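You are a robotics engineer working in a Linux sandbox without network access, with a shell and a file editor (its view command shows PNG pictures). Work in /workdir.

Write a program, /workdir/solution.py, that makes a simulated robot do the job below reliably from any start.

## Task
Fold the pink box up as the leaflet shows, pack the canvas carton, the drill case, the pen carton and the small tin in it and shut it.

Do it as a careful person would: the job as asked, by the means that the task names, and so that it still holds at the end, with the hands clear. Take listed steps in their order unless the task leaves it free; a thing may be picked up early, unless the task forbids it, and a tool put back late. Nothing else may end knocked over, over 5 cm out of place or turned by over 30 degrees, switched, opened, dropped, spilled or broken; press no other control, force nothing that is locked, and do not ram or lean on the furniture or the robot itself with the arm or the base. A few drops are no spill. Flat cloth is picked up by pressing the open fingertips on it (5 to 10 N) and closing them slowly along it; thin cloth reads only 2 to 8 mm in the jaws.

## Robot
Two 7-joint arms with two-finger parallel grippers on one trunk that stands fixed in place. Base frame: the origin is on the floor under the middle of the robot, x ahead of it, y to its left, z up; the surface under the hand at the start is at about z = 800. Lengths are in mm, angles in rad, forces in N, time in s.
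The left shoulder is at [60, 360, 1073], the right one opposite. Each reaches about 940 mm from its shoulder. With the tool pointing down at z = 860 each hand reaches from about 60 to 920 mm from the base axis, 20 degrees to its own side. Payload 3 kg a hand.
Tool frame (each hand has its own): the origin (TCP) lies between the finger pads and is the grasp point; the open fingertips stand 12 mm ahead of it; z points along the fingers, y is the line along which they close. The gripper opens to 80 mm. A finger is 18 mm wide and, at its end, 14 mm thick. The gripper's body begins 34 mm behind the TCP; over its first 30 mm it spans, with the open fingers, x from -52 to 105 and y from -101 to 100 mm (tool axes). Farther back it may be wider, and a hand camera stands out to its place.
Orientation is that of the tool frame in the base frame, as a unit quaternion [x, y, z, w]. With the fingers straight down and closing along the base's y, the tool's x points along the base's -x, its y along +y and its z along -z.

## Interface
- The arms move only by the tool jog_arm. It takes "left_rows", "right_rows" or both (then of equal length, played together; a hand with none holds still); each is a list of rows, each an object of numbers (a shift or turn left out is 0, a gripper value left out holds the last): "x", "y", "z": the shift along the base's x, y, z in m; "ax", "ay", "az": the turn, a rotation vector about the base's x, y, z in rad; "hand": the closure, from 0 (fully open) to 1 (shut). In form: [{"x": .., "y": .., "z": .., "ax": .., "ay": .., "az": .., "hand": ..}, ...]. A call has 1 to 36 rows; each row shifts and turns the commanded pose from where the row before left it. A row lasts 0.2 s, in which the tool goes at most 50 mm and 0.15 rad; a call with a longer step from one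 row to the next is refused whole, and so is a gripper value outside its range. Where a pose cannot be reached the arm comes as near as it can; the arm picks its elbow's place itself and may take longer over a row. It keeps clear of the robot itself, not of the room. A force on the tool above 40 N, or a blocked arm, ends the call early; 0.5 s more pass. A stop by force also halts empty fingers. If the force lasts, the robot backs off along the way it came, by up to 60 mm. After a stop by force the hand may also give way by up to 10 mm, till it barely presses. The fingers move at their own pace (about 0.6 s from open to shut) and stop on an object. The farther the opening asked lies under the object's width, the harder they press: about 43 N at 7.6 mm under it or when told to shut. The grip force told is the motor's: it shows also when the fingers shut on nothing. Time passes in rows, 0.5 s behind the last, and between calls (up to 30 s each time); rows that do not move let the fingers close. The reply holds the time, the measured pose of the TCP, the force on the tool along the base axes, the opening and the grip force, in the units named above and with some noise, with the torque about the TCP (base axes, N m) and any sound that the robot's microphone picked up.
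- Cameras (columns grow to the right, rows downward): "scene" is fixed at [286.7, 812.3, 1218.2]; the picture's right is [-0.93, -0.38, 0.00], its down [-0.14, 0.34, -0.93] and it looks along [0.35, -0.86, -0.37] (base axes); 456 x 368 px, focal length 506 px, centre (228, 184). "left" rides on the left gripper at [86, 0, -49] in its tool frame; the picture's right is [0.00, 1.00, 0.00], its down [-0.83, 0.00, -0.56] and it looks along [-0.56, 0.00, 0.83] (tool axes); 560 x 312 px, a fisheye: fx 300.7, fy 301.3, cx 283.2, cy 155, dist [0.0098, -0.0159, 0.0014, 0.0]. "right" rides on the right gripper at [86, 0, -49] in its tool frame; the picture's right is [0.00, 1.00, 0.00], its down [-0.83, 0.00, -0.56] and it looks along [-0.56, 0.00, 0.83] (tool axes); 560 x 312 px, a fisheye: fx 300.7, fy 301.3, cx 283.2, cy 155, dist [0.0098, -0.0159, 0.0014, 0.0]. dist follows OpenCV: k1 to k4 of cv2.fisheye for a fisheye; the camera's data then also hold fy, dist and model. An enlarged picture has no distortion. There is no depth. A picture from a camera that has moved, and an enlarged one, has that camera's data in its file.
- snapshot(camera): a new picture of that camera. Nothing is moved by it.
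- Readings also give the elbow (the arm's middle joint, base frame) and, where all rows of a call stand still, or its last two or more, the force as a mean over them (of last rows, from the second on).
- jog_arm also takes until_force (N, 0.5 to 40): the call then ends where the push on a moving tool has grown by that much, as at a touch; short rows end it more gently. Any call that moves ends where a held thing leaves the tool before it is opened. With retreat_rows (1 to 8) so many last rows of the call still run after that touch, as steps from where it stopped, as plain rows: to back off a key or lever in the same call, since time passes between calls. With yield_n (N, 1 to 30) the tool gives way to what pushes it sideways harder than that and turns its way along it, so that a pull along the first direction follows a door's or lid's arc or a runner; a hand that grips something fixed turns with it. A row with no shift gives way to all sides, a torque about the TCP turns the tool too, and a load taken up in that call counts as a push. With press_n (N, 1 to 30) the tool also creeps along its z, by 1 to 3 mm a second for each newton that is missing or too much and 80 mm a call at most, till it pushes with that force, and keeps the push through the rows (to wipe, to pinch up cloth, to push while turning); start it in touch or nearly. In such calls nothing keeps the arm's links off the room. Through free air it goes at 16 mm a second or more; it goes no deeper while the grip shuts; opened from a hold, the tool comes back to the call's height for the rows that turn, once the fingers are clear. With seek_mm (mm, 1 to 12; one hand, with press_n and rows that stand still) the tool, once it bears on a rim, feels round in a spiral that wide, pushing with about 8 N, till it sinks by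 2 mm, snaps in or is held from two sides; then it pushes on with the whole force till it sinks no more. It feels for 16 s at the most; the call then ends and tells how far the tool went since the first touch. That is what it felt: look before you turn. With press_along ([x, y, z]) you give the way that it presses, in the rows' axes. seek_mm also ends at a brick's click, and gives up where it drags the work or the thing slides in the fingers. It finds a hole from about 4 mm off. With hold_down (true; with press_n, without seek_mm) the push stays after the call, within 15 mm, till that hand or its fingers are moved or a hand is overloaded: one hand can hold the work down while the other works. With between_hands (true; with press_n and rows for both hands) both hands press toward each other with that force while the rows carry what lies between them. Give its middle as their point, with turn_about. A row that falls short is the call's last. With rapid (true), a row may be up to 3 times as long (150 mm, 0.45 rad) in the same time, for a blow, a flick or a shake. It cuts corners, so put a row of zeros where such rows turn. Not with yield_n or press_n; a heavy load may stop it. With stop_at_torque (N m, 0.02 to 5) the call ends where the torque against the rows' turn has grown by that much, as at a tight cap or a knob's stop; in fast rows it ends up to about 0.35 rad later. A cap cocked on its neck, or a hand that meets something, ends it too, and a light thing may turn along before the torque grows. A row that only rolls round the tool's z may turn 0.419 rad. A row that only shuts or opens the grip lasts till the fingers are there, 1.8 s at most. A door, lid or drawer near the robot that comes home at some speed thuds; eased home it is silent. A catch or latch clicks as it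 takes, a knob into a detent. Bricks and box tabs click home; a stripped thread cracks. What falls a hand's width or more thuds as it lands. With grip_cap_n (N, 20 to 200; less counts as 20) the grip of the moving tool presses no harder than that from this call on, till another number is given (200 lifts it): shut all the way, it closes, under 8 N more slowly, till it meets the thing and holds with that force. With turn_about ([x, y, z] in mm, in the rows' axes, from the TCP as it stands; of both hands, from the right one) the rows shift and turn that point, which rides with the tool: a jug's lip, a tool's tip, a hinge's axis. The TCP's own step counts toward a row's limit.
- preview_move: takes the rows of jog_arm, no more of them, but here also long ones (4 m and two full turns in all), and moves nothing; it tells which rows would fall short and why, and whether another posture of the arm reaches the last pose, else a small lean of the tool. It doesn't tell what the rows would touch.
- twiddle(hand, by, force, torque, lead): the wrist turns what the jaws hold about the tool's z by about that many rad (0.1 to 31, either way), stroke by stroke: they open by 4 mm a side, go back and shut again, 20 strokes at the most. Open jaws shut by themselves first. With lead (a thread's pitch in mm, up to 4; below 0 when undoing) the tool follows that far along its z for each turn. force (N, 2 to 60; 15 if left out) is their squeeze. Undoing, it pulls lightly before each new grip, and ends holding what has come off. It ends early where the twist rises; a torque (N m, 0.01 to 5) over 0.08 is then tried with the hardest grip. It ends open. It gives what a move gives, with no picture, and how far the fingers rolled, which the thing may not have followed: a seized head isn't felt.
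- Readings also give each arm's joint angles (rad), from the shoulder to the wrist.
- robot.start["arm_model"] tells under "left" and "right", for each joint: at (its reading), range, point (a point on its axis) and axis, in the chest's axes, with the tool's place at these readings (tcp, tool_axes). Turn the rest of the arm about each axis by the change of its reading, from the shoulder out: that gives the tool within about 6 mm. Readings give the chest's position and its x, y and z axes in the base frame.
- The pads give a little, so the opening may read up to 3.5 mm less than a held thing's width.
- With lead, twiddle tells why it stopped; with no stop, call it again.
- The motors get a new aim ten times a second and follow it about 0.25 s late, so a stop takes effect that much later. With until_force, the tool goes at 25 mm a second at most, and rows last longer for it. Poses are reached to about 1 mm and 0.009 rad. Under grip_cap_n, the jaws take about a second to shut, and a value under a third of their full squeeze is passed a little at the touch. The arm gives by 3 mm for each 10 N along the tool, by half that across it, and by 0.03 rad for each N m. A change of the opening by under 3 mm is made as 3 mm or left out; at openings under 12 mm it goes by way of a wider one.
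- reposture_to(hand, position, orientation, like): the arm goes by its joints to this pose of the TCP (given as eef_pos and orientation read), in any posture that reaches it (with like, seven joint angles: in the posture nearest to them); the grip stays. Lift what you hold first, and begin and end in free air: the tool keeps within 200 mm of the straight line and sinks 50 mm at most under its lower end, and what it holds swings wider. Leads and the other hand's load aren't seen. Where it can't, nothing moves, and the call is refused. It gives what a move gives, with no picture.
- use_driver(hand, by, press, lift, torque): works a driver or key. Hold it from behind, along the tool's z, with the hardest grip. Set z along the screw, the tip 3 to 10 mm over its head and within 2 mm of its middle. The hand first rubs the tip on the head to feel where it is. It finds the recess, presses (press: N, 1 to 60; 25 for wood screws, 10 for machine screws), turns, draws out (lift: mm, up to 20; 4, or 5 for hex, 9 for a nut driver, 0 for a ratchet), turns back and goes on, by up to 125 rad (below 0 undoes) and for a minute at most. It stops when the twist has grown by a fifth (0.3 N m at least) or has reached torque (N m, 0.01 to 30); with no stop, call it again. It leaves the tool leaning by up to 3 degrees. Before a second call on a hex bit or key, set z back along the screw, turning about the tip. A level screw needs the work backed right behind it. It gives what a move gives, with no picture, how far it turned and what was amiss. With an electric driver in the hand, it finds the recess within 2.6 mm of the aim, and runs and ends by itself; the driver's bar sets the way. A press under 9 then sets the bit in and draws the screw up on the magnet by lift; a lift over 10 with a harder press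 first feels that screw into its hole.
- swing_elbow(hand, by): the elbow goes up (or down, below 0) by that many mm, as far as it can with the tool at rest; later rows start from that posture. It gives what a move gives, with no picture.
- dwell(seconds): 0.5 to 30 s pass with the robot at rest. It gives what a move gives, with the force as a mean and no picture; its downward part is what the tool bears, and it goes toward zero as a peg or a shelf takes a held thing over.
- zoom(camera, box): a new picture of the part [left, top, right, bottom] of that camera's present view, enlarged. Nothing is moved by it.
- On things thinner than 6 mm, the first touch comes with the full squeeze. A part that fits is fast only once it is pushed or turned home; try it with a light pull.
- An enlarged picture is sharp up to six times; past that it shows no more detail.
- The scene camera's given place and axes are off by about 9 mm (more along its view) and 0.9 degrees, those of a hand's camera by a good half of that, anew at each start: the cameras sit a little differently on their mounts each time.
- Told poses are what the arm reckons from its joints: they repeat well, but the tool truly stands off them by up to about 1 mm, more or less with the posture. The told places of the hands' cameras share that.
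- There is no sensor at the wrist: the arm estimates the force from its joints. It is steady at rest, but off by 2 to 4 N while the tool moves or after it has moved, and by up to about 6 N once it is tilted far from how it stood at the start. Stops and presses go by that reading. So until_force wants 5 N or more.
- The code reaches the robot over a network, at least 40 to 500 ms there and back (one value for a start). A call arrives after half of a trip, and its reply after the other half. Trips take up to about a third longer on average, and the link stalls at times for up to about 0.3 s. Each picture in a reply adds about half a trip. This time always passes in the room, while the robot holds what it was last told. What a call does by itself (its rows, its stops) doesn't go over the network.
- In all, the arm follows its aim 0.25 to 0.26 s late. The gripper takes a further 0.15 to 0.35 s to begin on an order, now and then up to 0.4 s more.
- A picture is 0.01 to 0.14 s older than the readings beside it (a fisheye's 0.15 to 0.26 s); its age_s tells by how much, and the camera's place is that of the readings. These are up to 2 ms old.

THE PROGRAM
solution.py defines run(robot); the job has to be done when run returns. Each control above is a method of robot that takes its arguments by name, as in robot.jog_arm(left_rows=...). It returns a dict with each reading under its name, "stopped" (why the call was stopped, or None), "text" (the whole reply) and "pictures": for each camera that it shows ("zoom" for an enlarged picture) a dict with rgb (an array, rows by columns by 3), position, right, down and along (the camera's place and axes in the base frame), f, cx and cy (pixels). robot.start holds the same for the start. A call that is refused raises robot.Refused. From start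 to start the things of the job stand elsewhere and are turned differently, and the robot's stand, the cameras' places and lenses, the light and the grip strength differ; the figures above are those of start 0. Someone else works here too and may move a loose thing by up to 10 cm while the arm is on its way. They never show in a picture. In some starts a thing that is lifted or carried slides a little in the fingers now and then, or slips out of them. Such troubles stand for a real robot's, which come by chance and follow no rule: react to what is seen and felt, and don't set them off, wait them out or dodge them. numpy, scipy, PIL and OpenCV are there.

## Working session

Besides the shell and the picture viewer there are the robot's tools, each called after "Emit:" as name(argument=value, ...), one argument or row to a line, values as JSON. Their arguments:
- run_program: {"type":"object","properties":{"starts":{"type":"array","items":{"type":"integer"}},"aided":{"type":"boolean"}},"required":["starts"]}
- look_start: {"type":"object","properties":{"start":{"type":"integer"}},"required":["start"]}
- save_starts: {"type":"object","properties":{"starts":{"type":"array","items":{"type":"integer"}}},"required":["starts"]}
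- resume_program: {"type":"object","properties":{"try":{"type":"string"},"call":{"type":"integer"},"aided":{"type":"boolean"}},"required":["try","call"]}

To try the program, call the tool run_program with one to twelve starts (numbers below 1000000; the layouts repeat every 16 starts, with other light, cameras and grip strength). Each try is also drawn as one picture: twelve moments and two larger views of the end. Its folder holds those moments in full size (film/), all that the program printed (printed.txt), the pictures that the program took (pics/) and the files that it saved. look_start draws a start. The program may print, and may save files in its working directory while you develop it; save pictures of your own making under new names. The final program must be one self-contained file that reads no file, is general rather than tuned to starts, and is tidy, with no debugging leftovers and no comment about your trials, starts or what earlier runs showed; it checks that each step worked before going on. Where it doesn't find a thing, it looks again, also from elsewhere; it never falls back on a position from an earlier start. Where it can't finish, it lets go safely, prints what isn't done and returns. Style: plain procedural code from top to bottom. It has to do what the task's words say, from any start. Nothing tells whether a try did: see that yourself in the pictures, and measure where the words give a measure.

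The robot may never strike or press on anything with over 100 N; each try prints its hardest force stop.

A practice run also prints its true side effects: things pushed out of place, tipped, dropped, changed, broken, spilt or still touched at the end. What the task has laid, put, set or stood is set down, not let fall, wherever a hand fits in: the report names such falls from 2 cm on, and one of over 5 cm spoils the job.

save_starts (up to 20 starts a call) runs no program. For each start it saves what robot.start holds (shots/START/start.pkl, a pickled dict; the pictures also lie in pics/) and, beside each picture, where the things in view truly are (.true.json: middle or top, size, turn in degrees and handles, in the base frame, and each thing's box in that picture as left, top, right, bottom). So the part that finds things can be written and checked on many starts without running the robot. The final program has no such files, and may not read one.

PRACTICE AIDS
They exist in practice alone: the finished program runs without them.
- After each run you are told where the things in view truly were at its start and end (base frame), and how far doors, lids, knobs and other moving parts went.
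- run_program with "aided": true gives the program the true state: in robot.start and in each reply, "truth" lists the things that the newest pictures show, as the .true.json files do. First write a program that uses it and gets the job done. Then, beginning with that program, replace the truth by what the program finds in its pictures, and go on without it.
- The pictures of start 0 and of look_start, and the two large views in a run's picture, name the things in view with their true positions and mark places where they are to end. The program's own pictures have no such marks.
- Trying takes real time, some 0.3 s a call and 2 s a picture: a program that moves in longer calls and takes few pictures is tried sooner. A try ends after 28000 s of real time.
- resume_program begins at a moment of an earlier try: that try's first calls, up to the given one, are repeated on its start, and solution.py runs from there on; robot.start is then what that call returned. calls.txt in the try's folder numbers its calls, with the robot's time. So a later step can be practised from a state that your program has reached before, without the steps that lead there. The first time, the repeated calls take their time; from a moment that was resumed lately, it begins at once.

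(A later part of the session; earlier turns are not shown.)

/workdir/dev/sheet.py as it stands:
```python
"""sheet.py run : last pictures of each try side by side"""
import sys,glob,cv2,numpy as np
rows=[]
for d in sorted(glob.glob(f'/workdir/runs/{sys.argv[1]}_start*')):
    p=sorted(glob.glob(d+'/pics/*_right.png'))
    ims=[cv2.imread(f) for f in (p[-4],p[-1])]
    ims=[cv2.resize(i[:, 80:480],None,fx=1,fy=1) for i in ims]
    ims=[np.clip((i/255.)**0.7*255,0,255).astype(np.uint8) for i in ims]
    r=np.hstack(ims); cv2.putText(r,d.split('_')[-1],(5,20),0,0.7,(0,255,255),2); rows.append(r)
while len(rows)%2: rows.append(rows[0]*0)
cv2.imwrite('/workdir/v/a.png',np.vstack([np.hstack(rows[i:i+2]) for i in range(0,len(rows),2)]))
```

```bash
cd /workdir && diff dev/src_final2/f_fold.py src/f_fold.py; cat dev/exp_110b.py; cat dev/build.py; cat src/z_run.py
```

```text
254c254
<         tip += face * (8.6 * abs(x @ face) + 6.45 * abs(y @ face))
---
>         tip += np.array(face) * (8.6 * abs(x @ face) + 6.45 * abs(y @ face))
289,291c289,300
< def raise_front_again(front, curl):
<     """With the front wall sprung half open: set the left wall upright, then push just above the wall's top."""
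<     wide, close = (curl_over(front - 4, curl - 4, 12, 39, 0, x, 54) for x in (72, 35))
---
> def raise_front_again(front):
>     """With the front wall sprung half open: set the left wall upright, push the front wall up, go over its top."""
>     def flank_at(y, z, x=34):
>         behind = np.clip(y - 66, 20, 58)
>         aside = min(59, np.sqrt(85 ** 2 - behind ** 2))
>         toward = np.array([aside, -behind, min(0, 38 - z)])
>         return two_fingers((x + 59 - aside, y, z), toward, min(80, np.linalg.norm(toward) - 6.45), 0, (0, 1, 0))
> 
>     def at_top(angle, x=34):
>         return flank_at(88 + 53.2 * cos(angle), 53.2 * sin(angle) - 6, x)
> 
>     wide = at_top(front - 6, 72)
293,296c302,306
<     move({'left': [wide, close]}, step=15)
<     move({'left': [curl_over(a, curl + 15, 12, 38, 0, 34, behind)
<                    for a, behind in zip(np.linspace(front, 96, 5), (50, 43, 35, 27, 20))]}, step=8)
<     move({'left': [curl_over(94, max(curl + 15, 105), 16, 33, 0), curl_over(91, 120, 28, 33, -3)]}, step=6)
---
>     move({'left': [wide, at_top(front - 6, 35)]}, step=15)
>     for angle in np.linspace(front, 94, 5):
>         move({'left': [at_top(angle)]}, step=8)
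>     move({'left': [flank_at(y, z) for y, z in ((83, 54), (77, 57), (66, 56))]}, step=4)
>     move({'left': [curl_over(91, 120, 28, 33, -3)]}, step=6)
309c319
<         raise_front_again(S.box['front wall'], S.box['wall top'] + S.box['inner wall'])
---
>         raise_front_again(S.box['front wall'])
313c323
<     # Swing the free finger round to the front, and pinch the two walls together with the inner finger low.
---
>     # Swing the free finger round to the front.
321,322c331
<     for y, z, width in ((47.5, 18, 45), (55.5, 14, 24)):
<         move({'left': [two_fingers((49, y, z), (0, cos(9), sin(9)), width, 0)]})
---
>     pinch_walls()
323a333,339
> 
> 
> def pinch_walls():
>     """In short steps, as the jaws lag: the outer finger backs the front wall, then the inner one goes low."""
>     for y, z, width, lean in ((60.5, 30, 69, 1), (59, 28, 58, 3), (56.5, 26, 47, 5), (52.5, 22.5, 38, 7),
>                               (49, 18, 38, 9), (55.5, 14, 24, 9)):
>         move({'left': [two_fingers((49, y, z), (0, cos(lean), sin(lean)), width, 0)]})
exec(open('/workdir/dev/exp_110.py').read())
def _go():
    _setup('183_right'); S.holding = set()
    front_is_locked()
    attempt('roll the front wall', ['left'], roll_front, front_is_locked, 1)
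STEPS = [('go', _go)]
"""build.py final | dev [first last state_run]"""
import sys,glob,re
s=''.join(open(f).read() for f in sorted(glob.glob('/workdir/src/*.py')))
s=re.sub(r'\n{4,}','\n\n\n',s)
if sys.argv[1]=='dev':
    a=sys.argv[2:]+['0','99',''][len(sys.argv)-2:]
    s+=f"\n_FIRST, _LAST, _STATE = {a[0]}, {a[1]}, '{a[2]}'\n"+open('/workdir/dev/tail.py').read()
import os
if os.environ.get('EXP'): s+=open(os.environ['EXP']).read()
open('/workdir/solution.py','w').write(s); compile(s,'s','exec')

# ---------------------------------------------------------------- the job

STEPS = (
    ('look round', survey),
    ("lay the blank at the table's edge", lay_blank),
    ("calibrate the left hand's camera", calibrate_left),
    ('fold the side walls', fold_side_walls),
    ('fold the ears', fold_ears),
    ('roll the front wall', fold_front),
    ("fold the lid's wings", fold_wings),
    ("fold the lid's flap", fold_flap),
    ('set the wings upright', set_wings),
    ('pack the four things', pack),
    ('shut the lid', shut_lid),
)


def let_go():
    for hand in HANDS:
        try:
            drop_load()
            back_off(hand)
            park(hand)
        except (RuntimeError, S.robot.Refused) as trouble:
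            print(f'The {hand} hand could not be taken clear: {trouble}')


def run(robot):
    S.robot, S.reply = robot, robot.start
    S.aim = {hand: measured(hand) for hand in HANDS}
    S.mount = {hand: np.zeros(6) for hand in HANDS}
    S.table, S.holding, S.load, S.clicks = 800., set(), None, 0
    for i, (_, step) in enumerate(STEPS):
        try:
            step()
        except Exception as trouble:
            print(f'Stopped: {trouble}.  Not done: ' + '; '.join(what for what, _ in STEPS[i:]) + '.')
            let_go()
            return
    print('The box is folded, packed and shut.')
```

```bash
cd /workdir && cat src/a_head.py src/b_model.py src/e_motion.py; sed -n 88,112p src/f_fold.py
```

```text
"""Fold the pink mailer box, pack the four things in it and shut it.

Lengths are in mm and angles in degrees.  The box frame has its origin on the table under the
middle of the box's floor, +Y toward the front wall, +X toward the left side wall and +Z up.
"""
import re
from types import SimpleNamespace

import cv2
import numpy as np
from scipy.ndimage import binary_fill_holes
from scipy.spatial.transform import Rotation

UP = np.array([0., 0., 1.])
DOWN = np.diag([-1., 1., -1.])
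HANDS = ('left', 'right')
SIDE = {'left': 1, 'right': -1}
SHOULDER = {'left': np.array([60., 360.]), 'right': np.array([60., -360.])}
GRIP_HEIGHT, CARRY_HEIGHT = 21, 30

S = SimpleNamespace()


def rot(axis, deg):
    return Rotation.from_rotvec(np.radians(deg) * np.asarray(axis, float)).as_matrix()


def rx(deg):
    return rot((1, 0, 0), deg)


def ry(deg):
    return rot((0, 1, 0), deg)


def rz(deg):
    return rot((0, 0, 1), deg)


def cos(deg):
    return np.cos(np.radians(deg))


def sin(deg):
    return np.sin(np.radians(deg))


def heading(v):
    return np.degrees(np.arctan2(v[1], v[0]))


def wrap(deg, period=360):
    return (deg + period / 2) % period - period / 2


def unit(v):
    v = np.asarray(v, float)
    return v / np.linalg.norm(v)


# ---------------------------------------------------------------- the shapes of the things

def mirrored(half):
    return half + [(-x, y) for x, y in reversed(half)]


def box_panels():
    """name: (parent, a point of the crease, the way outward from it, outline), all as they lie flat."""
    panels = {
        'floor': (None, None, None, mirrored([(91.5, -86.5), (91.5, 86.5)])),
        'front wall': ('floor', (0, 86.5), (0, 1), mirrored([(91.5, 86.5), (91.5, 139.7)])),
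        'wall top': ('front wall', (0, 139.7), (0, 1), mirrored([(88.5, 139.7), (88.5, 146.3)])),
        'inner wall': ('wall top', (0, 146.3), (0, 1), mirrored(
            [(88.5, 146.3), (85.5, 198), (67, 198), (65, 201), (33, 201), (31, 198)])),
        'back wall': ('floor', (0, -86.5), (0, -1), mirrored([(91.5, -139.8), (91.5, -86.5)])),
        'lid': ('back wall', (0, -139.8), (0, -1), mirrored([(88, -303), (88, -139.8)])),
        'flap': ('lid', (0, -303), (0, -1), mirrored([(70.5, -347), (82.5, -303)])),
    }
    wing = [(86.7, -146.5), (94, -147), (105, -154), (118.5, -171), (131.5, -194), (131.5, -279), (86.7, -296)]
    ear = [(94, 83.3), (142.7, 83.3), (142.7, 123), (133, 143.3), (94, 143.3)]
    for side, s in SIDE.items():
        wall = [(91.5, -83.3), (144.7, -83.3), (144.7, 83.3), (91.5, 83.3)]
        panels[side + ' wall'] = ('floor', (s * 91.5, 0), (s, 0), [(s * x, y) for x, y in wall])
        panels[side + ' wing'] = ('lid', (s * 86.7, 0), (s, 0), [(s * x, y) for x, y in wing])
        for end, e in (('front', 1), ('back', -1)):
            panels[f'{side} {end} ear'] = (side + ' wall', (0, e * 83.3), (0, e), [(s * x, e * y) for x, y in ear])
    return panels


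def outline_points(corners, spacing):
    """Points along a closed outline, and at each the direction that leads out of it."""
    corners = np.array(corners, float)
    ahead = np.roll(corners, -1, 0)
    sense = np.sign(np.sum(corners[:, 0] * ahead[:, 1] - corners[:, 1] * ahead[:, 0]))
    points, outward, is_corner = [], [], []
    for a, b in zip(corners, ahead):
        n = int(np.ceil(np.linalg.norm(b - a) / spacing))
        along = unit(b - a)
        for i in range(n):
            points.append(np.r_[a + (b - a) * i / n, 0])
            outward.append([sense * along[1], -sense * along[0], 0])
            is_corner.append(i == 0)
    return np.array(points), np.array(outward), np.array(is_corner)


PANELS = box_panels()
OUTLINES = {name: outline_points(panel[3], 6) for name, panel in PANELS.items()}


def box_faces(state):
    """The panels as they stand: (outline, axes, origin, half thickness) in the box frame."""
    frames = {}
    for name, (parent, crease, outward, _) in PANELS.items():
        if parent is None:
            frames[name] = np.eye(3), 1.5 * UP
            continue
        axes, origin = frames[parent]
        fold = rot((outward[1], -outward[0], 0), state[name])
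        crease = np.r_[crease, 0]
        frames[name] = axes @ fold, origin + axes @ (crease - fold @ crease)
    return [(OUTLINES[name], axes, origin, 1.5) for name, (axes, origin) in frames.items()]


def rectangle(a, b):
    return outline_points(mirrored([(a / 2, -b / 2), (a / 2, b / 2)]), 4)


def carton_faces(length, width, height):
    faces = [(rectangle(length, width), np.eye(3), height * UP, 0)]
    for s in (1, -1):
        faces.append((rectangle(length, height), rx(90), np.array([0, s * width / 2, height / 2]), 0))
        faces.append((rectangle(height, width), ry(90), np.array([s * length / 2, 0, height / 2]), 0))
    return faces


def disc(radius):
    return outline_points([(radius * cos(a), radius * sin(a)) for a in range(0, 360, 30)], 3)


def level_face(outline, height):
    return [(outline, np.eye(3), height * UP, 0)]



# ---------------------------------------------------------------- moving the hands

PARK = {'left': np.array([400., 450., 1100.]), 'right': np.array([460., -500., 1100.])}
EASY_POSTURE = [0, 0, 0, 2.25, 0, 1, 0]
RIGHT_ELBOW_OUT = [-1.6, 0.5, 1.4, 2.5, -0.2, 0.45, -2.75]


def measured(hand):
    return np.array(S.reply[hand + '_eef_pos'], float), Rotation.from_quat(S.reply[hand + '_orientation']).as_matrix()


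def opening(hand):
    return S.reply[hand + '_gripper_width']


def force(hand):
    return np.array(S.reply[hand + '_wrist_force'], float)


def closure(width):
    return float(np.clip(1 - width / 80, 0, 1))


def between(start, way, step, turn):
    """The poses, one a row, that lead from start through the waypoints (position, axes[, opening])."""
    poses = []
    p0, r0 = start
    for p1, r1, *width in way:
        spin = Rotation.from_matrix(r1 @ r0.T).as_rotvec()
        n = int(max(1, np.ceil(np.linalg.norm(p1 - p0) / step), np.ceil(np.linalg.norm(spin) / turn)))
        for t in np.arange(1, n + 1) / n:
            poses.append((p0 + t * (p1 - p0), Rotation.from_rotvec(t * spin).as_matrix() @ r0, *width))
        p0, r0 = p1, r1
    return poses


def rows_for(start, poses):
    rows = []
    for (p0, r0, *_), (p1, r1, *width) in zip([start] + poses, poses):
        numbers = np.r_[(p1 - p0) / 1000, Rotation.from_matrix(r1 @ r0.T).as_rotvec()]
        rows.append(dict(zip(('x', 'y', 'z', 'ax', 'ay', 'az'), map(float, numbers))))
        if width:
            rows[-1]['hand'] = closure(width[0])
    return rows


def move(ways, step=30, turn=0.12, exact=True, **options):
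    """Lead the hands through their waypoints, {hand: [...]}.  Returns whether a touch asked for ended it."""
    plans = {hand: between(S.aim[hand], way, step, turn) for hand, way in ways.items()}
    count = max(map(len, plans.values()))
    plans = {hand: plan + [plan[-1][:2]] * (count - len(plan)) for hand, plan in plans.items()}
    for first in range(0, count, 36):
        part = {hand: plan[first:first + 36] for hand, plan in plans.items()}
        S.reply = S.robot.jog_arm(**{hand + '_rows': rows_for(S.aim[hand], part[hand]) for hand in part}, **options)
        S.aim.update({hand: part[hand][-1][:2] for hand in part})
        S.clicks += S.reply['text'].count('click')
        why = S.reply['stopped']
        short = re.search(r'short by ([\d.]+) mm and ([\d.]+) rad', S.reply['text'])
        if why is None and short and (float(short.group(1)) > 3 or float(short.group(2)) > 0.08):
            why = 'the arm falls short'
        if why is None:
            continue
        aims, S.aim = S.aim, {hand: measured(hand) for hand in HANDS}
        if 'as was asked' in why:
            return True
        if 'falls short' in why and not exact:
            return False
        if 'left the tool' not in why or S.load:
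            raise RuntimeError(why)
        # A springy panel has slid off a finger, which does no harm: go on from that row.
        row = re.search(r'row (\d+)', S.reply['text'])
        done = first + (int(row.group(1)) - 1 if row else 0)
        rest = {hand: plans[hand][done:] if hand in plans else [aims[hand]] for hand in HANDS}
        return move(rest, step * 1.01, min(turn * 1.01, 0.149), exact, **options)
    return False


def shift(hand, by, **options):
    position, axes = S.aim[hand]
    return move({hand: [(position + np.asarray(by, float), axes)]}, **options)


def set_jaws(hand, width, **options):
    move({hand: [(*S.aim[hand], width)]}, **options)


def hand_yaw(axes):
    """The hand's turn about the vertical, counted through the range that the wrist has."""
    return wrap(heading(-axes[:, 0]) - 45) + 45


def half_turned(first, second):
    """The upright hand midway between two of its turns, on the side that the wrist can pass."""
    return rz((hand_yaw(first) + hand_yaw(second)) / 2) @ DOWN


def travel(hand, position, axes, *width, step=45):
    """Go through free air to a pose, and see that the hand has got there."""
    for _ in range(3):
        here, turned = S.aim[hand]
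        way = [(position, axes, *width)]
        if abs(hand_yaw(axes) - hand_yaw(turned)) > 120:
            way.insert(0, ((here + position) / 2, half_turned(turned, axes), *width))
        move({hand: way + [(position, axes)]}, step=step, turn=0.148, exact=False)
        here, turned = measured(hand)
        off, askew = np.linalg.norm(here - position), Rotation.from_matrix(turned @ axes.T).magnitude()
        if off > 1.5 or askew > 0.015:
            S.aim[hand] = here, turned
        if off < 4 and askew < 0.04:
            return True
    return False


def approach(hand, position, axes, *width, step=45):
    if not travel(hand, position, axes, *width, step=step):
        raise RuntimeError(f'the {hand} hand does not reach its place')


def take_posture(hand, like):
    """With the hand where it is, bring the arm into the posture nearest to these joint angles."""
    position, axes = S.aim[hand]
    try:
        S.reply = S.robot.reposture_to(hand=hand, position=position.tolist(), like=like,
                                       orientation=Rotation.from_matrix(axes).as_quat().tolist())
    except S.robot.Refused as trouble:
        print(f'The {hand} arm keeps its posture: {trouble}')
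    S.aim[hand] = measured(hand)


def park(hand):
    """Take a free hand out of the way, and bring its arm back into an easy posture."""
    here, axes = S.aim[hand]
    if here[2] < S.table + 200:
        move({hand: [(np.r_[here[:2], S.table + 200], axes)]}, step=45, exact=False)
    travel(hand, PARK[hand], DOWN, 80)
    if abs(S.reply[hand + '_joint angles'][2]) > 0.3:
        take_posture(hand, EASY_POSTURE)


def back_off(hand):
    """Let go of whatever card the hand has, and draw it out the way it points."""
    S.holding.discard(hand)
    S.aim[hand] = here, axes = measured(hand)
    set_jaws(hand, max(opening(hand), 36))
    move({hand: [(here - 40 * axes[:, 2], axes), (here - 40 * axes[:, 2] + 70 * UP, axes)]}, step=20, exact=False)


def attempt(what, hands, action, is_done, tries=3):
    """Do a step till the check finds it done."""
    for _ in range(tries):
        try:
            action()
        except RuntimeError as trouble:
            print(f'{what}: {trouble}')
            for hand in hands:
                back_off(hand)
        if is_done():
            return
    raise RuntimeError(f'could not {what}')


# ---------------------------------------------------------------- looking

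def box_axes():
    return rz(S.box['yaw'])


def world(point):
    """A point of the box frame in the base frame."""
    return np.array([S.box['x'], S.box['y'], S.table]) + box_axes() @ np.asarray(point, float)


def in_box(point):
    return box_axes().T @ (point - world((0, 0, 0)))


def take_picture(hand):
    pic = dict(S.robot.snapshot(camera=hand)['pictures'][hand], hand=hand)
    pic['clear'] = clear_of_hands(pic)
    return pic


def look_at(hand, target, yaw=0, distance=400, tilt=15):
    """A picture from that far off; with a tilt of 34 degrees the camera looks straight down."""
    axes = rz(yaw) @ ry(tilt) @ DOWN
    travel(hand, target - axes @ (distance * np.array([-0.56, 0, 0.83]) + [86, 0, -49]), axes, 80)
    return take_picture(hand)


def see_box(unknown=None, hand='right', at=(0, -60, 0), distance=400, tilt=15, guesses=({},)):
    """Look at the box and bring its place and its creases' angles up to date."""
    for yaw, farther in ((0, 0), (-25 * SIDE[hand], 40), (0, 110)):
        pic = look_at(hand, world(at), yaw, distance + farther, tilt)
        state, share = find_box(pic, [{**S.box, **guess} for guess in guesses], unknown or {})
        if share > 0.55:
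            S.box = state
            return pic
    raise RuntimeError('the box is not to be seen')


def crease_within(name, low, high, **view):
    see_box({name: np.arange(0, 131, 4)}, **view)
    return low <= S.box[name] <= high

    for _ in range(24):
        see_box()
        twist = wrap(90 - S.box['yaw'])
        miss = goal - world((0, 0, 0))[:2]
        if np.linalg.norm(miss) < 6 and abs(twist) < 2.5:
            return
        spot, now = pivot, world((*pivot, 0))[:2]
        by = (turning_place if abs(twist) > 35 else goal + (rz(90) @ (*pivot, 0))[:2]) - now
        if abs(twist) > 35 and (by[1] < -35 or abs(by[0]) > 40):
            spot, twist = middle, 0
            by[0] = np.clip(by[0], -max(40, -by[1] / 2), max(40, -by[1] / 2))
        by *= 1.1 * min(1, 90 / np.linalg.norm(by))
        try:
            drag_blank(spot, by, np.clip(1.2 * twist, -25, 25))
        except RuntimeError as trouble:
            print(f'drag the blank: {trouble}')
            back_off('right')
    raise RuntimeError("could not lay the blank at the table's edge")


def calibrate_left():
    for _ in range(3):
        see_box()
        park('right')
        S.mount['left'] = np.zeros(6)
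```

```bash
cd /workdir && cat src/g_pack.py src/h_lid.py
```

```text
# ---------------------------------------------------------------- planning a grip

HAND_BODY = np.array([(x, s * y) for x, y in ((32, 102), (105, 45), (-32, 102), (-52, 45)) for s in (1, -1)])


def footprint(centre, yaw, length, width):
    corners = np.array([(1, 1), (1, -1), (-1, -1), (-1, 1)]) * (length / 2, width / 2)
    return centre + corners @ rz(yaw)[:2, :2].T


def item_corners(name, state):
    return footprint(place_of(state), state['yaw'], ITEMS[name].length, ITEMS[name].width)


def place_of(state):
    return np.array([state['x'], state['y']])


def gap_between(a, b):
    """The gap between two convex outlines; below 0 where they overlap."""
    gaps = []
    for first, second in ((a, b), (b, a)):
        hull = cv2.convexHull(first.astype(np.float32))[:, 0]
        for side in np.roll(hull, -1, 0) - hull:
            normal = unit((side[1], -side[0]))
            gaps.append((second @ normal).min() - (first @ normal).max())
    return max(gaps)


def room_among_things(name, outline):
    others = [item_corners(other, state) for other, state in S.items.items() if other != name]
    return min(gap_between(outline, other) for other in others + [tray_corners()])


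def tray_corners():
    return footprint(place_of(S.box), S.box['yaw'], 186, 176)


def grip_point(name, state, hand, yaw):
    offset = ITEMS[name].grip if hand == 'right' else 0
    return place_of(state) - offset * np.array([cos(yaw), sin(yaw)])


def plan_grip(name, state, hand):
    """The hand's turn that leaves it most room at the thing, and that room."""
    item = ITEMS[name]
    yaws = wrap(state['yaw'], 180) + np.array([0, -180, 180]) if item.length > item.width else np.arange(-90, 91, 15)
    plans = []
    for yaw in yaws[np.abs(yaws) <= 110]:
        tcp = grip_point(name, state, hand, yaw)
        body = tcp + HAND_BODY @ (rz(yaw) @ DOWN)[:2, :2].T
        room = min(room_among_things(name, footprint(tcp, yaw, 20, item.width + 50)),
                   gap_between(body, tray_corners()),
                   max(S.leaflet[0] + 10 - body[:, 0].max(), S.leaflet[1] - 25 - body[:, 1].max()),
                   785 - np.linalg.norm(tcp - SHOULDER[hand]))
        plans.append((min(room, 12) - abs(yaw + 30 * SIDE[hand]) / 100, yaw, room))
    return max(plans)[1:]


def plan_hand_over(name):
    """A free spot where the left hand can lay the thing and the right one can take it, or None."""
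    def room_at(spot):
        corners = item_corners(name, spot)
        room = min(20, room_among_things(name, corners), corners[:, 0].min() - S.edge)
        for hand in HANDS:
            if room > 5:
                room = min(room, plan_grip(name, spot, hand)[1])
        return room

    turns = (0., 45., -45., 90.) if ITEMS[name].length > ITEMS[name].width else (0.,)
    spots = [dict(x=S.edge + x, y=y, yaw=yaw) for yaw in turns
             for y in (-20, 20, 60, 100, 140, -60, -100, -140) for x in (100, 80, 120, 55)]
    free = [spot for spot in spots if room_at(spot) > 5]
    return max(free, key=lambda spot: room_at(spot) - abs(spot['yaw']) / 4, default=None)


def plan_drag(name, helps):
    """The shortest free shift of the thing to a place of which helps says yes, or None."""
    state = S.items[name]
    for length in range(20, 121, 15):
        for direction in (180, 210, 150, 240, 120, 270, 90, 315, 45, 0):
            by = length * np.array([cos(direction), sin(direction)])
            goal = dict(state, x=state['x'] + by[0], y=state['y'] + by[1])
            start, end = item_corners(name, state), item_corners(name, goal)
            if (end[:, 0].min() > S.edge + 5 and end[:, 0].max() < S.leaflet[0] - 15
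                    and room_among_things(name, np.r_[start + 0.3 * by, end]) > 4 and helps(goal)):
                return by
    return None


# ---------------------------------------------------------------- handling the things

def find_on_table(name):
    """Look for a thing where it last was, then all over the table."""
    views = [(S.edge + 110, y) for y in (40, 200, -120, S.lane - 230)]
    if name in S.items:
        views.insert(0, place_of(S.items.pop(name)))
    for near in views:
        pic = look_at('right', np.array([S.edge + 110, min(near[1], 190), S.table]), 15, 380, 10)
        state = find_item(pic, name, (S.edge + 110, near[1]), (140, 210))
        if state and gap_between(item_corners(name, state), tray_corners()) > -5:
            S.items[name] = state
            return True
    return False


def find_in_tray(name):
    """Where the thing lies in the tray, as (X, Y, turn from the Y axis), or None."""
    for y, distance, tilt in ((0, 310, 30), (-50, 340, 20), (40, 380, 12)):
        pic = see_box(at=(0, y, 0), distance=distance, tilt=tilt)
        state = find_item(pic, name, place_of(S.box), (76, 70), 3, ITEMS[name].least)
        if state:
            turn = wrap(state['yaw'] - S.box['yaw'] - 90, 180) if ITEMS[name].length > ITEMS[name].width else 0
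            return (*in_box(np.r_[place_of(state), 0])[:2], turn)
    return None


def drag_item(name, by):
    """Draw a thing over the table with the shut fingertips pressed on its top."""
    state, item = S.items[name], ITEMS[name]
    hand = 'right' if np.linalg.norm(place_of(state) - SHOULDER['right']) < 780 else 'left'
    take_turn(hand)
    axes = ry(-10) @ DOWN
    start = np.r_[place_of(state) - 3 * unit(by), S.table + item.height] - axes @ (8.6, 0, 12.3)
    approach(hand, start + 90 * UP, axes, 4)
    move({hand: [(start + 8 * UP, axes)]})
    if move({hand: [(start - 8 * UP, axes)]}, step=4, until_force=6):
        move({hand: [(start - 5 * UP, axes), (start - 5 * UP + np.r_[1.1 * by, 0], axes)]}, step=8)
    shift(hand, 90 * UP)
    state.update(x=state['x'] + by[0], y=state['y'] + by[1])


def take_turn(hand):
    """Only one hand at a time works among the things."""
    other = 'left' if hand == 'right' else 'right'
    if np.linalg.norm(S.aim[other][0] - PARK[other]) > 10:
        park(other)


def pick_up(name, hand):
    """Look at the thing from just above it, grip it gently and lift it a little."""
    item = ITEMS[name]
    take_turn(hand)
    for _ in range(3):
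        state = S.items[name]
        yaw, room = plan_grip(name, state, hand)
        if room < 0:
            raise RuntimeError(f'no room to grip the {name}')
        axes = rz(yaw) @ DOWN
        for height in (130, 190):
            approach(hand, np.r_[grip_point(name, state, hand, yaw), S.table + height], axes, 80)
            seen = find_item(take_picture(hand), name, place_of(state), (40, 40))
            if seen:
                break
        else:
            raise RuntimeError(f'the {name} is no longer where it was')
        S.items[name] = seen
        if np.linalg.norm(place_of(seen) - place_of(state)) < 8 and abs(plan_grip(name, seen, hand)[0] - yaw) < 20:
            break
    yaw, room = plan_grip(name, seen, hand)
    if room < -4:
        raise RuntimeError(f'no room to grip the {name}')
    position, axes = np.r_[grip_point(name, seen, hand, yaw), S.table + GRIP_HEIGHT], rz(yaw) @ DOWN
    move({hand: [(position + 85 * UP, axes, item.width + 18), (position + 24 * UP, axes)]}, step=25, turn=0.148)
    if move({hand: [(position, axes)]}, step=6, until_force=8):
        raise RuntimeError(f'the fingers have come down on the {name}')
    set_jaws(hand, 0, grip_cap_n=20)
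    if abs(opening(hand) - item.width) > 5:
        raise RuntimeError(f'the fingers have missed the {name}')
    S.load = hand, name
    shift(hand, CARRY_HEIGHT * UP, step=12)


def carry(way):
    hand, name = S.load
    move({hand: way}, step=25, turn=0.11)
    if abs(opening(hand) - ITEMS[name].width) > 5:
        raise RuntimeError(f'the {name} has slipped')


def set_down(lowest):
    """Lower the held thing till it stands, and open the fingers."""
    hand, name = S.load
    position, axes = S.aim[hand]
    move({hand: [(np.r_[position[:2], min(position[2], lowest + 26)], axes)]}, step=20)
    move({hand: [(np.r_[position[:2], lowest], axes)]}, step=5, until_force=7)
    S.load = None
    set_jaws(hand, ITEMS[name].width + 6, grip_cap_n=200)


def hand_over(name, spot):
    """The left hand brings a far thing within the right hand's reach."""
    pick_up(name, 'left')
    position, axes = S.aim['left']
    midway = np.array([S.edge + 85, (position[1] + spot['y']) / 2, position[2]])
    turned = rz(plan_grip(name, spot, 'left')[0]) @ DOWN
    carry([(midway, half_turned(axes, turned)), (np.r_[place_of(spot), position[2]], turned)])
    set_down(S.table + GRIP_HEIGHT - 1)
    shift('left', 100 * UP)
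    S.items[name] = spot


def shove(name, x, y):
    """With shut fingers, push a thing that lies at (x, y) in the tray to its side wall."""
    item = ITEMS[name]
    s, axes = np.sign(item.shove), box_axes() @ rz(90) @ DOWN
    begin, end = x - s * (item.width / 2 + 21), item.slot[0] + item.shove - s * (item.width / 2 + 11.5)
    move({'right': [(world((begin, y, max(46, in_box(S.aim['right'][0])[2]))), axes)]})
    set_jaws('right', 0)
    move({'right': [(world((begin, y, 46)), axes)]})
    if not move({'right': [(world((begin, y, 25)), axes)]}, step=6, until_force=8):
        move({'right': [(world((end, y, 25)), axes), (world((end - 4 * s, y, 29)), axes)]}, step=8)


def put_in_tray(name):
    item = ITEMS[name]
    pick_up(name, 'right')
    position, axes = S.aim['right']
    inside = box_axes() @ rz(90) @ DOWN
    staging = np.r_[S.edge + 90, S.box['y'] + 200, position[2]]
    slot = world((item.slot[0], item.slot[1] - item.grip, GRIP_HEIGHT + 70))
    carry([(staging, axes), (staging, half_turned(axes, inside)), (staging, inside)])
    carry([(np.r_[staging[:2], slot[2]], inside), (slot, inside)])
    set_down(S.table + GRIP_HEIGHT + 3)
    del S.items[name]
    if item.shove:
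        shift('right', 22 * UP)
        shove(name, *item.slot)
    shift('right', 90 * UP)


def lies_well(name, x, y, turn):
    """Whether the thing leaves the wings and the flap their room, and the middle of the tray free."""
    item = ITEMS[name]
    corners = footprint(np.array([x, y]), 90 + turn, item.length, item.width)
    inside = np.abs(corners[:, 0]).max() < 85.5 and -85 < corners[:, 1].min() and corners[:, 1].max() < 75
    return inside and (not item.shove or abs(x) > abs(item.slot[0] + item.shove) - 4)


def next_move(waiting):
    """The simplest thing to do next: into the tray, over to the right hand, or out of a tight place."""
    ready = [name for name in waiting if name != 'canvas carton'] or list(waiting)
    ready.sort(key=lambda name: S.items[name]['y'])
    for name in ready:
        if plan_grip(name, S.items[name], 'right')[1] > 3:
            return name, put_in_tray, ()
    spots = {name: plan_hand_over(name) for name in ready}
    for name in ready:
        if spots[name] and plan_grip(name, S.items[name], 'left')[1] > 3:
            return name, hand_over, (spots[name],)
    for name in ready:
        hands = HANDS if spots[name] else ['right']
        by = plan_drag(name, lambda goal: max(plan_grip(name, goal, hand)[1] for hand in hands) > 10)
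        if by is not None:
            return name, drag_item, (by,)
    for name in sorted(waiting, key=lambda name: S.items[name]['y']):
        room = room_among_things(name, item_corners(name, S.items[name]))
        by = plan_drag(name, lambda goal: room_among_things(name, item_corners(name, goal)) > room + 15)
        if by is not None:
            return name, drag_item, (by,)
    raise RuntimeError('no room to grip ' + ' or '.join('the ' + name for name in ready))


def drop_load():
    """After trouble: put down what is still held, and take the hands up."""
    if S.load:
        hand, name = S.load
        S.aim[hand] = position, _ = measured(hand)
        over_tray = gap_between(footprint(position[:2], 0, 2, 2), tray_corners()) < 0
        if opening(hand) > ITEMS[name].width - 8:
            set_down(S.table + GRIP_HEIGHT + (3 if over_tray else -1))
        S.load = None
    for hand in HANDS:
        if S.aim[hand][0][2] < S.table + 110:
            set_jaws(hand, opening(hand) + 6, grip_cap_n=200)
            shift(hand, (S.table + 130 - S.aim[hand][0][2]) * UP, exact=False)


def pack():
    waiting = list(ITEMS)
    place_tray(100, 0, (0, -60, 0), slack=12)
    for _ in range(20):
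        take_turn('right')
        pic = look_at('right', np.array([S.edge + 110, 110, S.table]), 10, 420, 10)
        for name in list(waiting):
            state = find_item(pic, name, (S.edge + 110, 130), (140, 300))
            if state:
                S.items[name] = state
        for name in [name for name in waiting if name not in S.items]:
            if not find_on_table(name):
                raise RuntimeError(f'the {name} is not to be seen')
        name, action, details = next_move(waiting)
        try:
            action(name, *details)
        except RuntimeError as trouble:
            print(f'pack the {name}: {trouble}')
            drop_load()
            S.items.pop(name, None)
        if name not in S.items:
            take_turn('right')
            place = find_in_tray(name)
            for _ in range(2):
                if place and ITEMS[name].shove and not lies_well(name, *place):
                    approach('right', world((place[0], place[1], 110)), box_axes() @ rz(90) @ DOWN, 0)
                    shove(name, *place[:2])
                    shift('right', 90 * UP)
                    place = find_in_tray(name)
            if place:
                waiting.remove(name)
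        if not waiting:
            return
    raise RuntimeError('could not pack ' + ' or '.join('the ' + name for name in waiting))


# ---------------------------------------------------------------- shutting the lid

def backward(angle):
    """The direction of a panel behind the tray that is raised by that angle from lying flat."""
    return np.array([0, -cos(angle), sin(angle)])


def on_lid(back, lid, radius):
    """A point on the lid's outside, with the back wall and the lid at these angles from the table."""
    return (0, -86.5, 1.5) + 53.3 * backward(back) + radius * backward(lid) + 1.5 * backward(lid - 90)


def flap_grip(back, lid, flap, slack=0):
    point = on_lid(back, lid, 163.2 + slack) + 1.5 * backward(lid + 90) + 34.3 * backward(lid + flap)
    return world(point), box_axes() @ rx(90 - lid - flap) @ DOWN


def fingertip_on_lid(back, lid, radius, pitch, spin, width):
    """The right hand's foremost fingertip corner on the lid's outside."""
    axes = rx(pitch) @ rz(spin) @ DOWN
    corner = on_lid(back, lid, radius) + (8.6, 0, 0)
    return world(corner - axes @ (-8.6, width / 2 + 12.9, 12.3)), box_axes() @ axes, width


def cradle(open_by, gap=0):
    """One finger behind the back wall and the other on the lid, which stands open by that angle."""
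    rise = 1.5 + 8.8 * cos(open_by) - (2 + gap) * sin(open_by)
    axes = rx(open_by + np.degrees(np.arcsin(rise / 80))) @ DOWN
    return world((0, -88.5 - gap, 46) + axes @ (0, 40, -12.3)), box_axes() @ axes, 80


def from_the_front(point, width):
    """The left hand's fingertips, slanting down from the front, with their lower edge at a box point."""
    axes = rx(-45) @ rz(-90) @ DOWN
    return world(point - axes @ (-8.6, 0, 12.3)), box_axes() @ axes, width


def on_flap(open_by, flap):
    lid = 180 - open_by
    crease = on_lid(90, lid, 163.2) + 1.5 * backward(lid + 90)
    return crease + 24 * backward(lid + flap) + 1.5 * backward(lid + flap - 90)


def steady_tray():
    """The left fingertips press on the front wall's upper edge."""
    edge = np.array([0, 84.4, 59.8])
    approach('left', *from_the_front(edge + (0, 40, 80), 60))
    move({'left': [from_the_front(edge + 4 * UP, 60)]})
    move({'left': [from_the_front(edge - 6 * UP, 60)]}, step=5)


def raise_lid():
    """Lift the lid upright by its flap, so that it afterwards stands high enough to get behind."""
    back, bend, flap = S.box['back wall'], S.box['lid'], S.box['flap']
    position, axes = flap_grip(back, back + bend, flap)
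    approach('right', position - 70 * axes[:, 2], axes, 44)
    move({'right': [(position, axes)]}, step=25)
    set_jaws('right', 0)
    if not 1 < opening('right') < 5:
        raise RuntimeError('the jaws have missed the flap')
    up = np.arange(back + 4, 89, 4)
    move({'right': [flap_grip(a, max(a, back + bend), flap - 0.2 * a, 1) for a in up]}, step=18)
    move({'right': [flap_grip(a, a, flap - 0.36 * (a - 40)) for a in range(82, 39, -6)]}, step=25)
    set_jaws('right', 60)
    shift('right', 60 * UP)


def swing_lid_over():
    """Get the fingers behind the raised lid, and push it up and over till the hand cradles it.

    The wings pass over the back ears only if the back wall rises first.  So a lid that is
    still in line with the back wall is pushed near its end, and one that is bent near its crease.
    """
    back, bend = S.box['back wall'], S.box['lid']
    if bend < 15:
        way = [(a, a, 150, 45, spin, 0) for a, spin in ((30, 90), (45, 90), (55, 90), (60, 60), (65, 30))]
        way += [(a, a, 150, 45, 0, 4 * (a - 70)) for a in range(70, 91, 4)]
        way += [(90, a, radius, pitch, 0, 80) for a, radius, pitch in ((105, 150, 45), (120, 140, 42), (135, 110, 36))]
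        way = [step for step in way if step[1] > back + bend - 3]
    else:
        way = [(a, a + bend, 15, 40, 90, 0) for a in np.linspace(back, 90, 8)]
        way += [(90, 136 + 2 * i, radius, 38 - 2 * i, spin, width)
                for i, (radius, spin, width) in enumerate(((22, 45, 0), (30, 0, 0), (48, 0, 27), (67, 0, 54)))]
    _, _, radius, _, spin, width = way[0]
    position, axes, _ = fingertip_on_lid(back - 13, back + bend - 13, radius, 38, spin, width)
    behind = position + box_axes() @ (0, -55, 5)
    approach('right', behind + 120 * UP, axes, width)
    move({'right': [(behind, axes), (position, axes)]})
    move({'right': [fingertip_on_lid(*step) for step in way + [(90, 145, 85, 30, 0, 80)]]}, step=20, turn=0.148)
    move({'right': [cradle(35, 8), cradle(34)]}, step=5, turn=0.06)


def tuck_flap():
    """The left fingertips bend the flap in behind the front wall while the right hand lowers the lid."""
    shift('left', box_axes() @ (0, 70, 20))
    move({'right': [cradle(28), cradle(21)]}, step=5, turn=0.06)
    touch = on_flap(21, min(S.box['flap'], 64))
    move({'left': [from_the_front(touch + off, 40) for off in ((0, 25, 20), (0, 5, 3))]}, step=25)
    move({'left': [from_the_front(on_flap(21, a), 40) for a in (70, 85, 95, 105, 116)]}, step=4)
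    tips = [on_flap(a, 116) for a in (19, 17, 15, 13.5)] + [np.array((0, y, 69.)) for y in (70.5, 73, 76)]
    move({'left': [from_the_front(tip, 40) for tip in tips],
          'right': [cradle(a) for a in (19, 17, 14.5, 12, 10.5, 9, 7.5)]}, step=40)
    move({'left': [from_the_front(np.array(point), 40) for point in ((0, 100, 75), (0, 160, 130))]}, step=25)
    move({'right': [cradle(4), cradle(0)]}, step=5, turn=0.04)
    shift('right', box_axes() @ (0, -3, 8), step=4)
    shift('right', 120 * UP, step=20)


def close_lid():
    steady_tray()
    for _ in range(2):
        if S.box['back wall'] < 21:
            raise_lid()
            see_box({'back wall': np.arange(0, 61, 3), 'flap': np.arange(40, 91, 5)}, at=(0, -230, 40), distance=330,
                    guesses=({'back wall': 26.}, {'back wall': 0., 'lid': 26.}))
    if S.box['back wall'] < 21:
        raise RuntimeError('the lid does not stay raised')
    swing_lid_over()
    tuck_flap()


def lid_is_shut():
    park('left')
    guesses = [{'back wall': float(back), 'lid': float(lid), 'flap': 88. if back + lid > 160 else 60.}
               for back in range(0, 91, 5) for lid in range(0, min(back + 21, 96), 5)]
    see_box({'back wall': np.arange(0, 91, 3), 'lid': np.arange(0, 97, 3), 'flap': np.arange(40, 91, 5)},
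            at=(0, -190, 40), distance=420, tilt=10, guesses=guesses)
    return S.box['back wall'] > 82 and S.box['back wall'] + S.box['lid'] > 175


def shut_lid():
    park('left')
    park('right')
    place_tray(100, 0, (0, -130, 0), slack=12)
    attempt('shut the lid', HANDS, close_lid, lid_is_shut)
    park('right')
```

```bash
cd /workdir && python dev/sheet.py 066; cat dev/exp_110.py dev/exp_roll.py; ls runs | tail -20
```

```text
exec(open('/workdir/dev/exp_roll.py').read().replace("'roll_front' in names and 'right' in S.holding and ", "").replace("'shift')", "'shift', 'pinch_walls')"))
import json as _js
from PIL import Image as _Im
def _setup(picname, args=None, box=None):
    d = _pk.load(open('/workdir/runs/067_start110/state5.pkl', 'rb')); d.pop('n'); d.pop('reply'); d.pop('aim'); vars(S).update(d)
    p = [p for p in _pk.load(open('/workdir/runs/067_start110/pics.pkl', 'rb')) if p['n'] == 157][0]
    j = _js.load(open(f'/workdir/runs/066_start110/pics/{picname}.json'))
    pic = dict(p['pic'], **{k: np.array(j[k]) for k in ('position', 'right', 'down', 'along')}, rgb=np.array(_Im.open(f'/workdir/runs/066_start110/pics/{picname}.png').convert('RGB')))
    pic['clear'] = pic['clear'].astype(np.float32)
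    S.box = _find_box(pic, *p['args'])[0]; _log(S.box)
def _go():
    _setup('183_right'); S.holding = {'right'}
    point, normal = on_inner_wall(49, 89, 155, 38)
    S.aim['left'] = two_fingers(point, (0, 1, 0), 80, 0, normal)[:2]
    pinch_walls(); press_tabs_home(); _log(front_is_locked())
STEPS = [('go', _go)]

_move = move
def move(ways, *a, **k):
    r = _move(ways, *a, **k)
    fr = _sys._getframe(1); names = []
    while fr: names.append(fr.f_code.co_name); fr = fr.f_back
    if 'roll_front' in names and 'right' in S.holding and names[0] in ('roll_front', 'raise_front', 'raise_front_again', 'shift'):
        T = {}
        for c in ('scene', 'left', 'right'):
            S.robot.snapshot(camera=c); T.update(_D.last)
        t = T.get('pink box'); s = ''
        if t: s = f"box {in_box(np.array(t['centre'], float))} yaw {wrap(t['yaw'] + 180 - S.box['yaw']):.0f} tilt {t.get('tilt')}"
        _log('T', s, *[f"{_ab(n)}={T[n]['now']:.0f}" for n in ('front wall', 'wall top', 'inner wall', 'left wall', 'right wall', 'left front ear', 'right front ear') if n in T], 'rw', opening('right'))
    return r
063_start107
063_start108
063_start109
064_start109
065_start109
066_start109
066_start110
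066_start112
066_start113
066_start114
066_start115
067_start110
068_start110
069_start110
070_start110
071_start110
072_start110
073_start110
074_start110
tmp8
```

View /workdir/v/a.png

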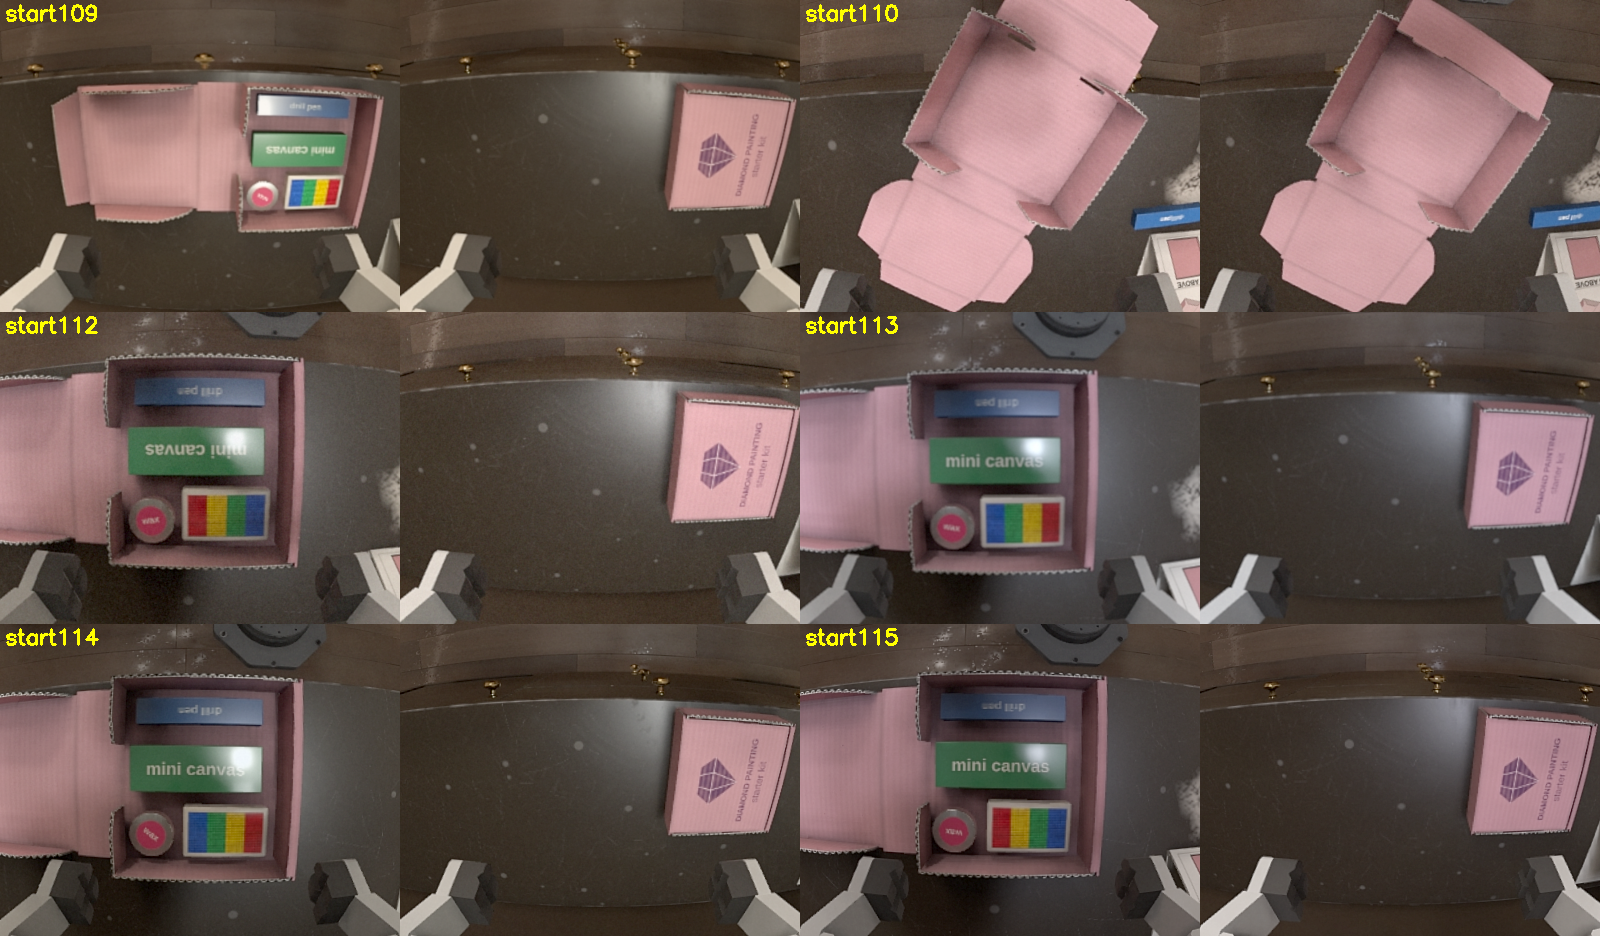

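```bash
cd /workdir && sed -E 's/ J \[[^]]*\]//g; s/<_go//; s/<roll_front//' runs/074_start110/log.txt | cut -c1-170 | grep -v 'park\|take_post\|look_at\|# .*press_tabs\|hold_wall'; cat dev/sheet.py
```

```text
{'front wall': 0.0, 'wall top': 0.0, 'inner wall': 0.0, 'back wall': 0.0, 'lid': 0.0, 'flap': 0.0, 'left wall': np.float64(67.4872273962576), 'left wing': 0.0, 'left fron
@ 3 r box 520.2,-272.6,60.5 cov 0.99 err 2.2,-0.6,-0.5 FW=46(48) wt=55(45) iw=35(44) lw=66(64) rw=65(65)
# 6 travel<approach  r [-126.2  -55.5  129.2] F [0.4 0.9 2.1] w 50.0
# 10 roll_front  r [-92.  -56.   41.1] F [ 0.1 -0.4  1.3] w 3.1
T box [-0.5  2.2  2.5] yaw 1 tilt 0 FW=48 wt=45 iw=44 rw=90 rfe=89 rw 3.1
# 14 roll_front  r [-91.4 -55.9  40.9] F [-2.5 -2.1 18.4] w 3.1
T box [-0.5  2.2  1.5] yaw 1 tilt 0 FW=48 wt=45 iw=44 rw=90 rfe=89 rw 3.1
# 18 travel<approach  l [103.9 118.2 131.2] F [-1.2  3.6  0.8] w 79.6
# 19 raise_front_again  l [ 69.2 109.4  41. ] F [0.6 7.8 3.3] w 77.2
T box [-0.5  2.2  1.5] yaw 1 tilt 0 FW=49 wt=53 iw=48 lw=92 rw=90 lfe=89 rfe=89 rw 3.1
# 23 raise_front_again  l [ 68.1 105.8  44.4] F [0.1 8.1 0.7] w 76.8
T box [-0.5  2.2  3.5] yaw 1 tilt 1 FW=49 wt=53 iw=48 lw=92 rw=91 lfe=89 rfe=89 rw 3.1
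# 27 raise_front_again  l [ 67.1 101.   50.4] F [-0.6  2.9  0. ] w 71.4
T box [-1.   3.1  4.5] yaw 1 tilt 2 FW=60 wt=53 iw=48 lw=92 rw=92 lfe=89 rfe=89 rw 3.1
# 31 raise_front_again  l [67.4 95.7 52.6] F [0.3 5.9 0.1] w 64.9
T box [-1.   3.1  4.5] yaw 1 tilt 2 FW=73 wt=53 iw=48 lw=92 rw=92 lfe=89 rfe=89 rw 3.1
# 35 raise_front_again  l [68.4 90.2 53.8] F [-1.6  3.2 -1.3] w 60.5
T box [-0.5  2.2  4.5] yaw 1 tilt 2 FW=84 wt=53 iw=48 lw=91 rw=92 lfe=89 rfe=90 rw 3.1
# 39 raise_front_again  l [69.3 85.5 53.9] F [-6.3 13.6  0.1] w 56.4
T box [ 0.1 -0.9  4.5] yaw -0 tilt 2 FW=90 wt=53 iw=48 lw=92 rw=92 lfe=92 rfe=92 rw 3.1
# 43 raise_front_again  l [75.3 69.8 55.6] F [-10.   25.3   3. ] w 57.8
T box [ -0.2 -12.5   5.5] yaw -4 tilt 2 FW=91 wt=53 iw=48 lw=92 rw=92 lfe=92 rfe=92 rw 3.4
! 47 raise_front_again  l [78.7 51.6 51. ] F [-2.8  4.5  4.3] w 59.5 stopped in row 4 (left hand): the force on the tool passed its limit at 40 N (the readings are from a
P roll the front wall: stopped in row 4 (left hand): the force on the tool passed its limit at 40 N (the readings are from after the stop); the commanded pose is now the 
# 48 back_off  l [78.6 51.6 51. ] F [-2.8  5.4  5.3] w 58.8
# 49 back_off  l [ 89.6  44.4 159. ] F [ 1.4  1.2 -0.7] w 60.2
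# 52 release_wall<front_is_locked  r [-101.3  -64.4   38.8] F [1.2 0.1 1.8] w 39.8
# 53 release_wall<front_is_locked  r [-101.1  -63.2  128.5] F [ 0.1 -0.4  0.1] w 39.8
@ 55 r box 533.3,-283.6,59.3 cov 0.98 err 1.3,-0.6,0.3 FW=51(52) iw=44(48) lw=66(65) rw=66(65)
P Stopped: could not roll the front wall.  Not done: go.
# 56 back_off<let_go  l [562.9 488.1 299.8] F [ 0.5  3.3 -1.6] w 79.9
# 57 back_off<let_go  l [562.6 488.1 410.2] F [0.2 1.3 0.6] w 79.9
# 59 back_off<let_go  r [-25.2  10.1 308.6] F [0.5 0.5 0.4] w 79.9
# 60 back_off<let_go  r [-20.5   1.5 416.9] F [1.5 1.2 0.1] w 79.9
== end call 62
"""sheet.py run : last pictures of each try side by side"""
import sys,glob,cv2,numpy as np
rows=[]
for d in sorted(glob.glob(f'/workdir/runs/{sys.argv[1]}_start*')):
    p=sorted(glob.glob(d+'/pics/*_right.png'))
    ims=[cv2.imread(f) for f in (p[-4],p[-1])]
    ims=[cv2.resize(i[:, 80:480],None,fx=1,fy=1) for i in ims]
    ims=[np.clip((i/255.)**0.7*255,0,255).astype(np.uint8) for i in ims]
    r=np.hstack(ims); cv2.putText(r,d.split('_')[-1],(5,20),0,0.7,(0,255,255),2); rows.append(r)
while len(rows)%2: rows.append(rows[0]*0)
cv2.imwrite('/workdir/v/a.png',np.vstack([np.hstack(rows[i:i+2]) for i in range(0,len(rows),2)]))
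```

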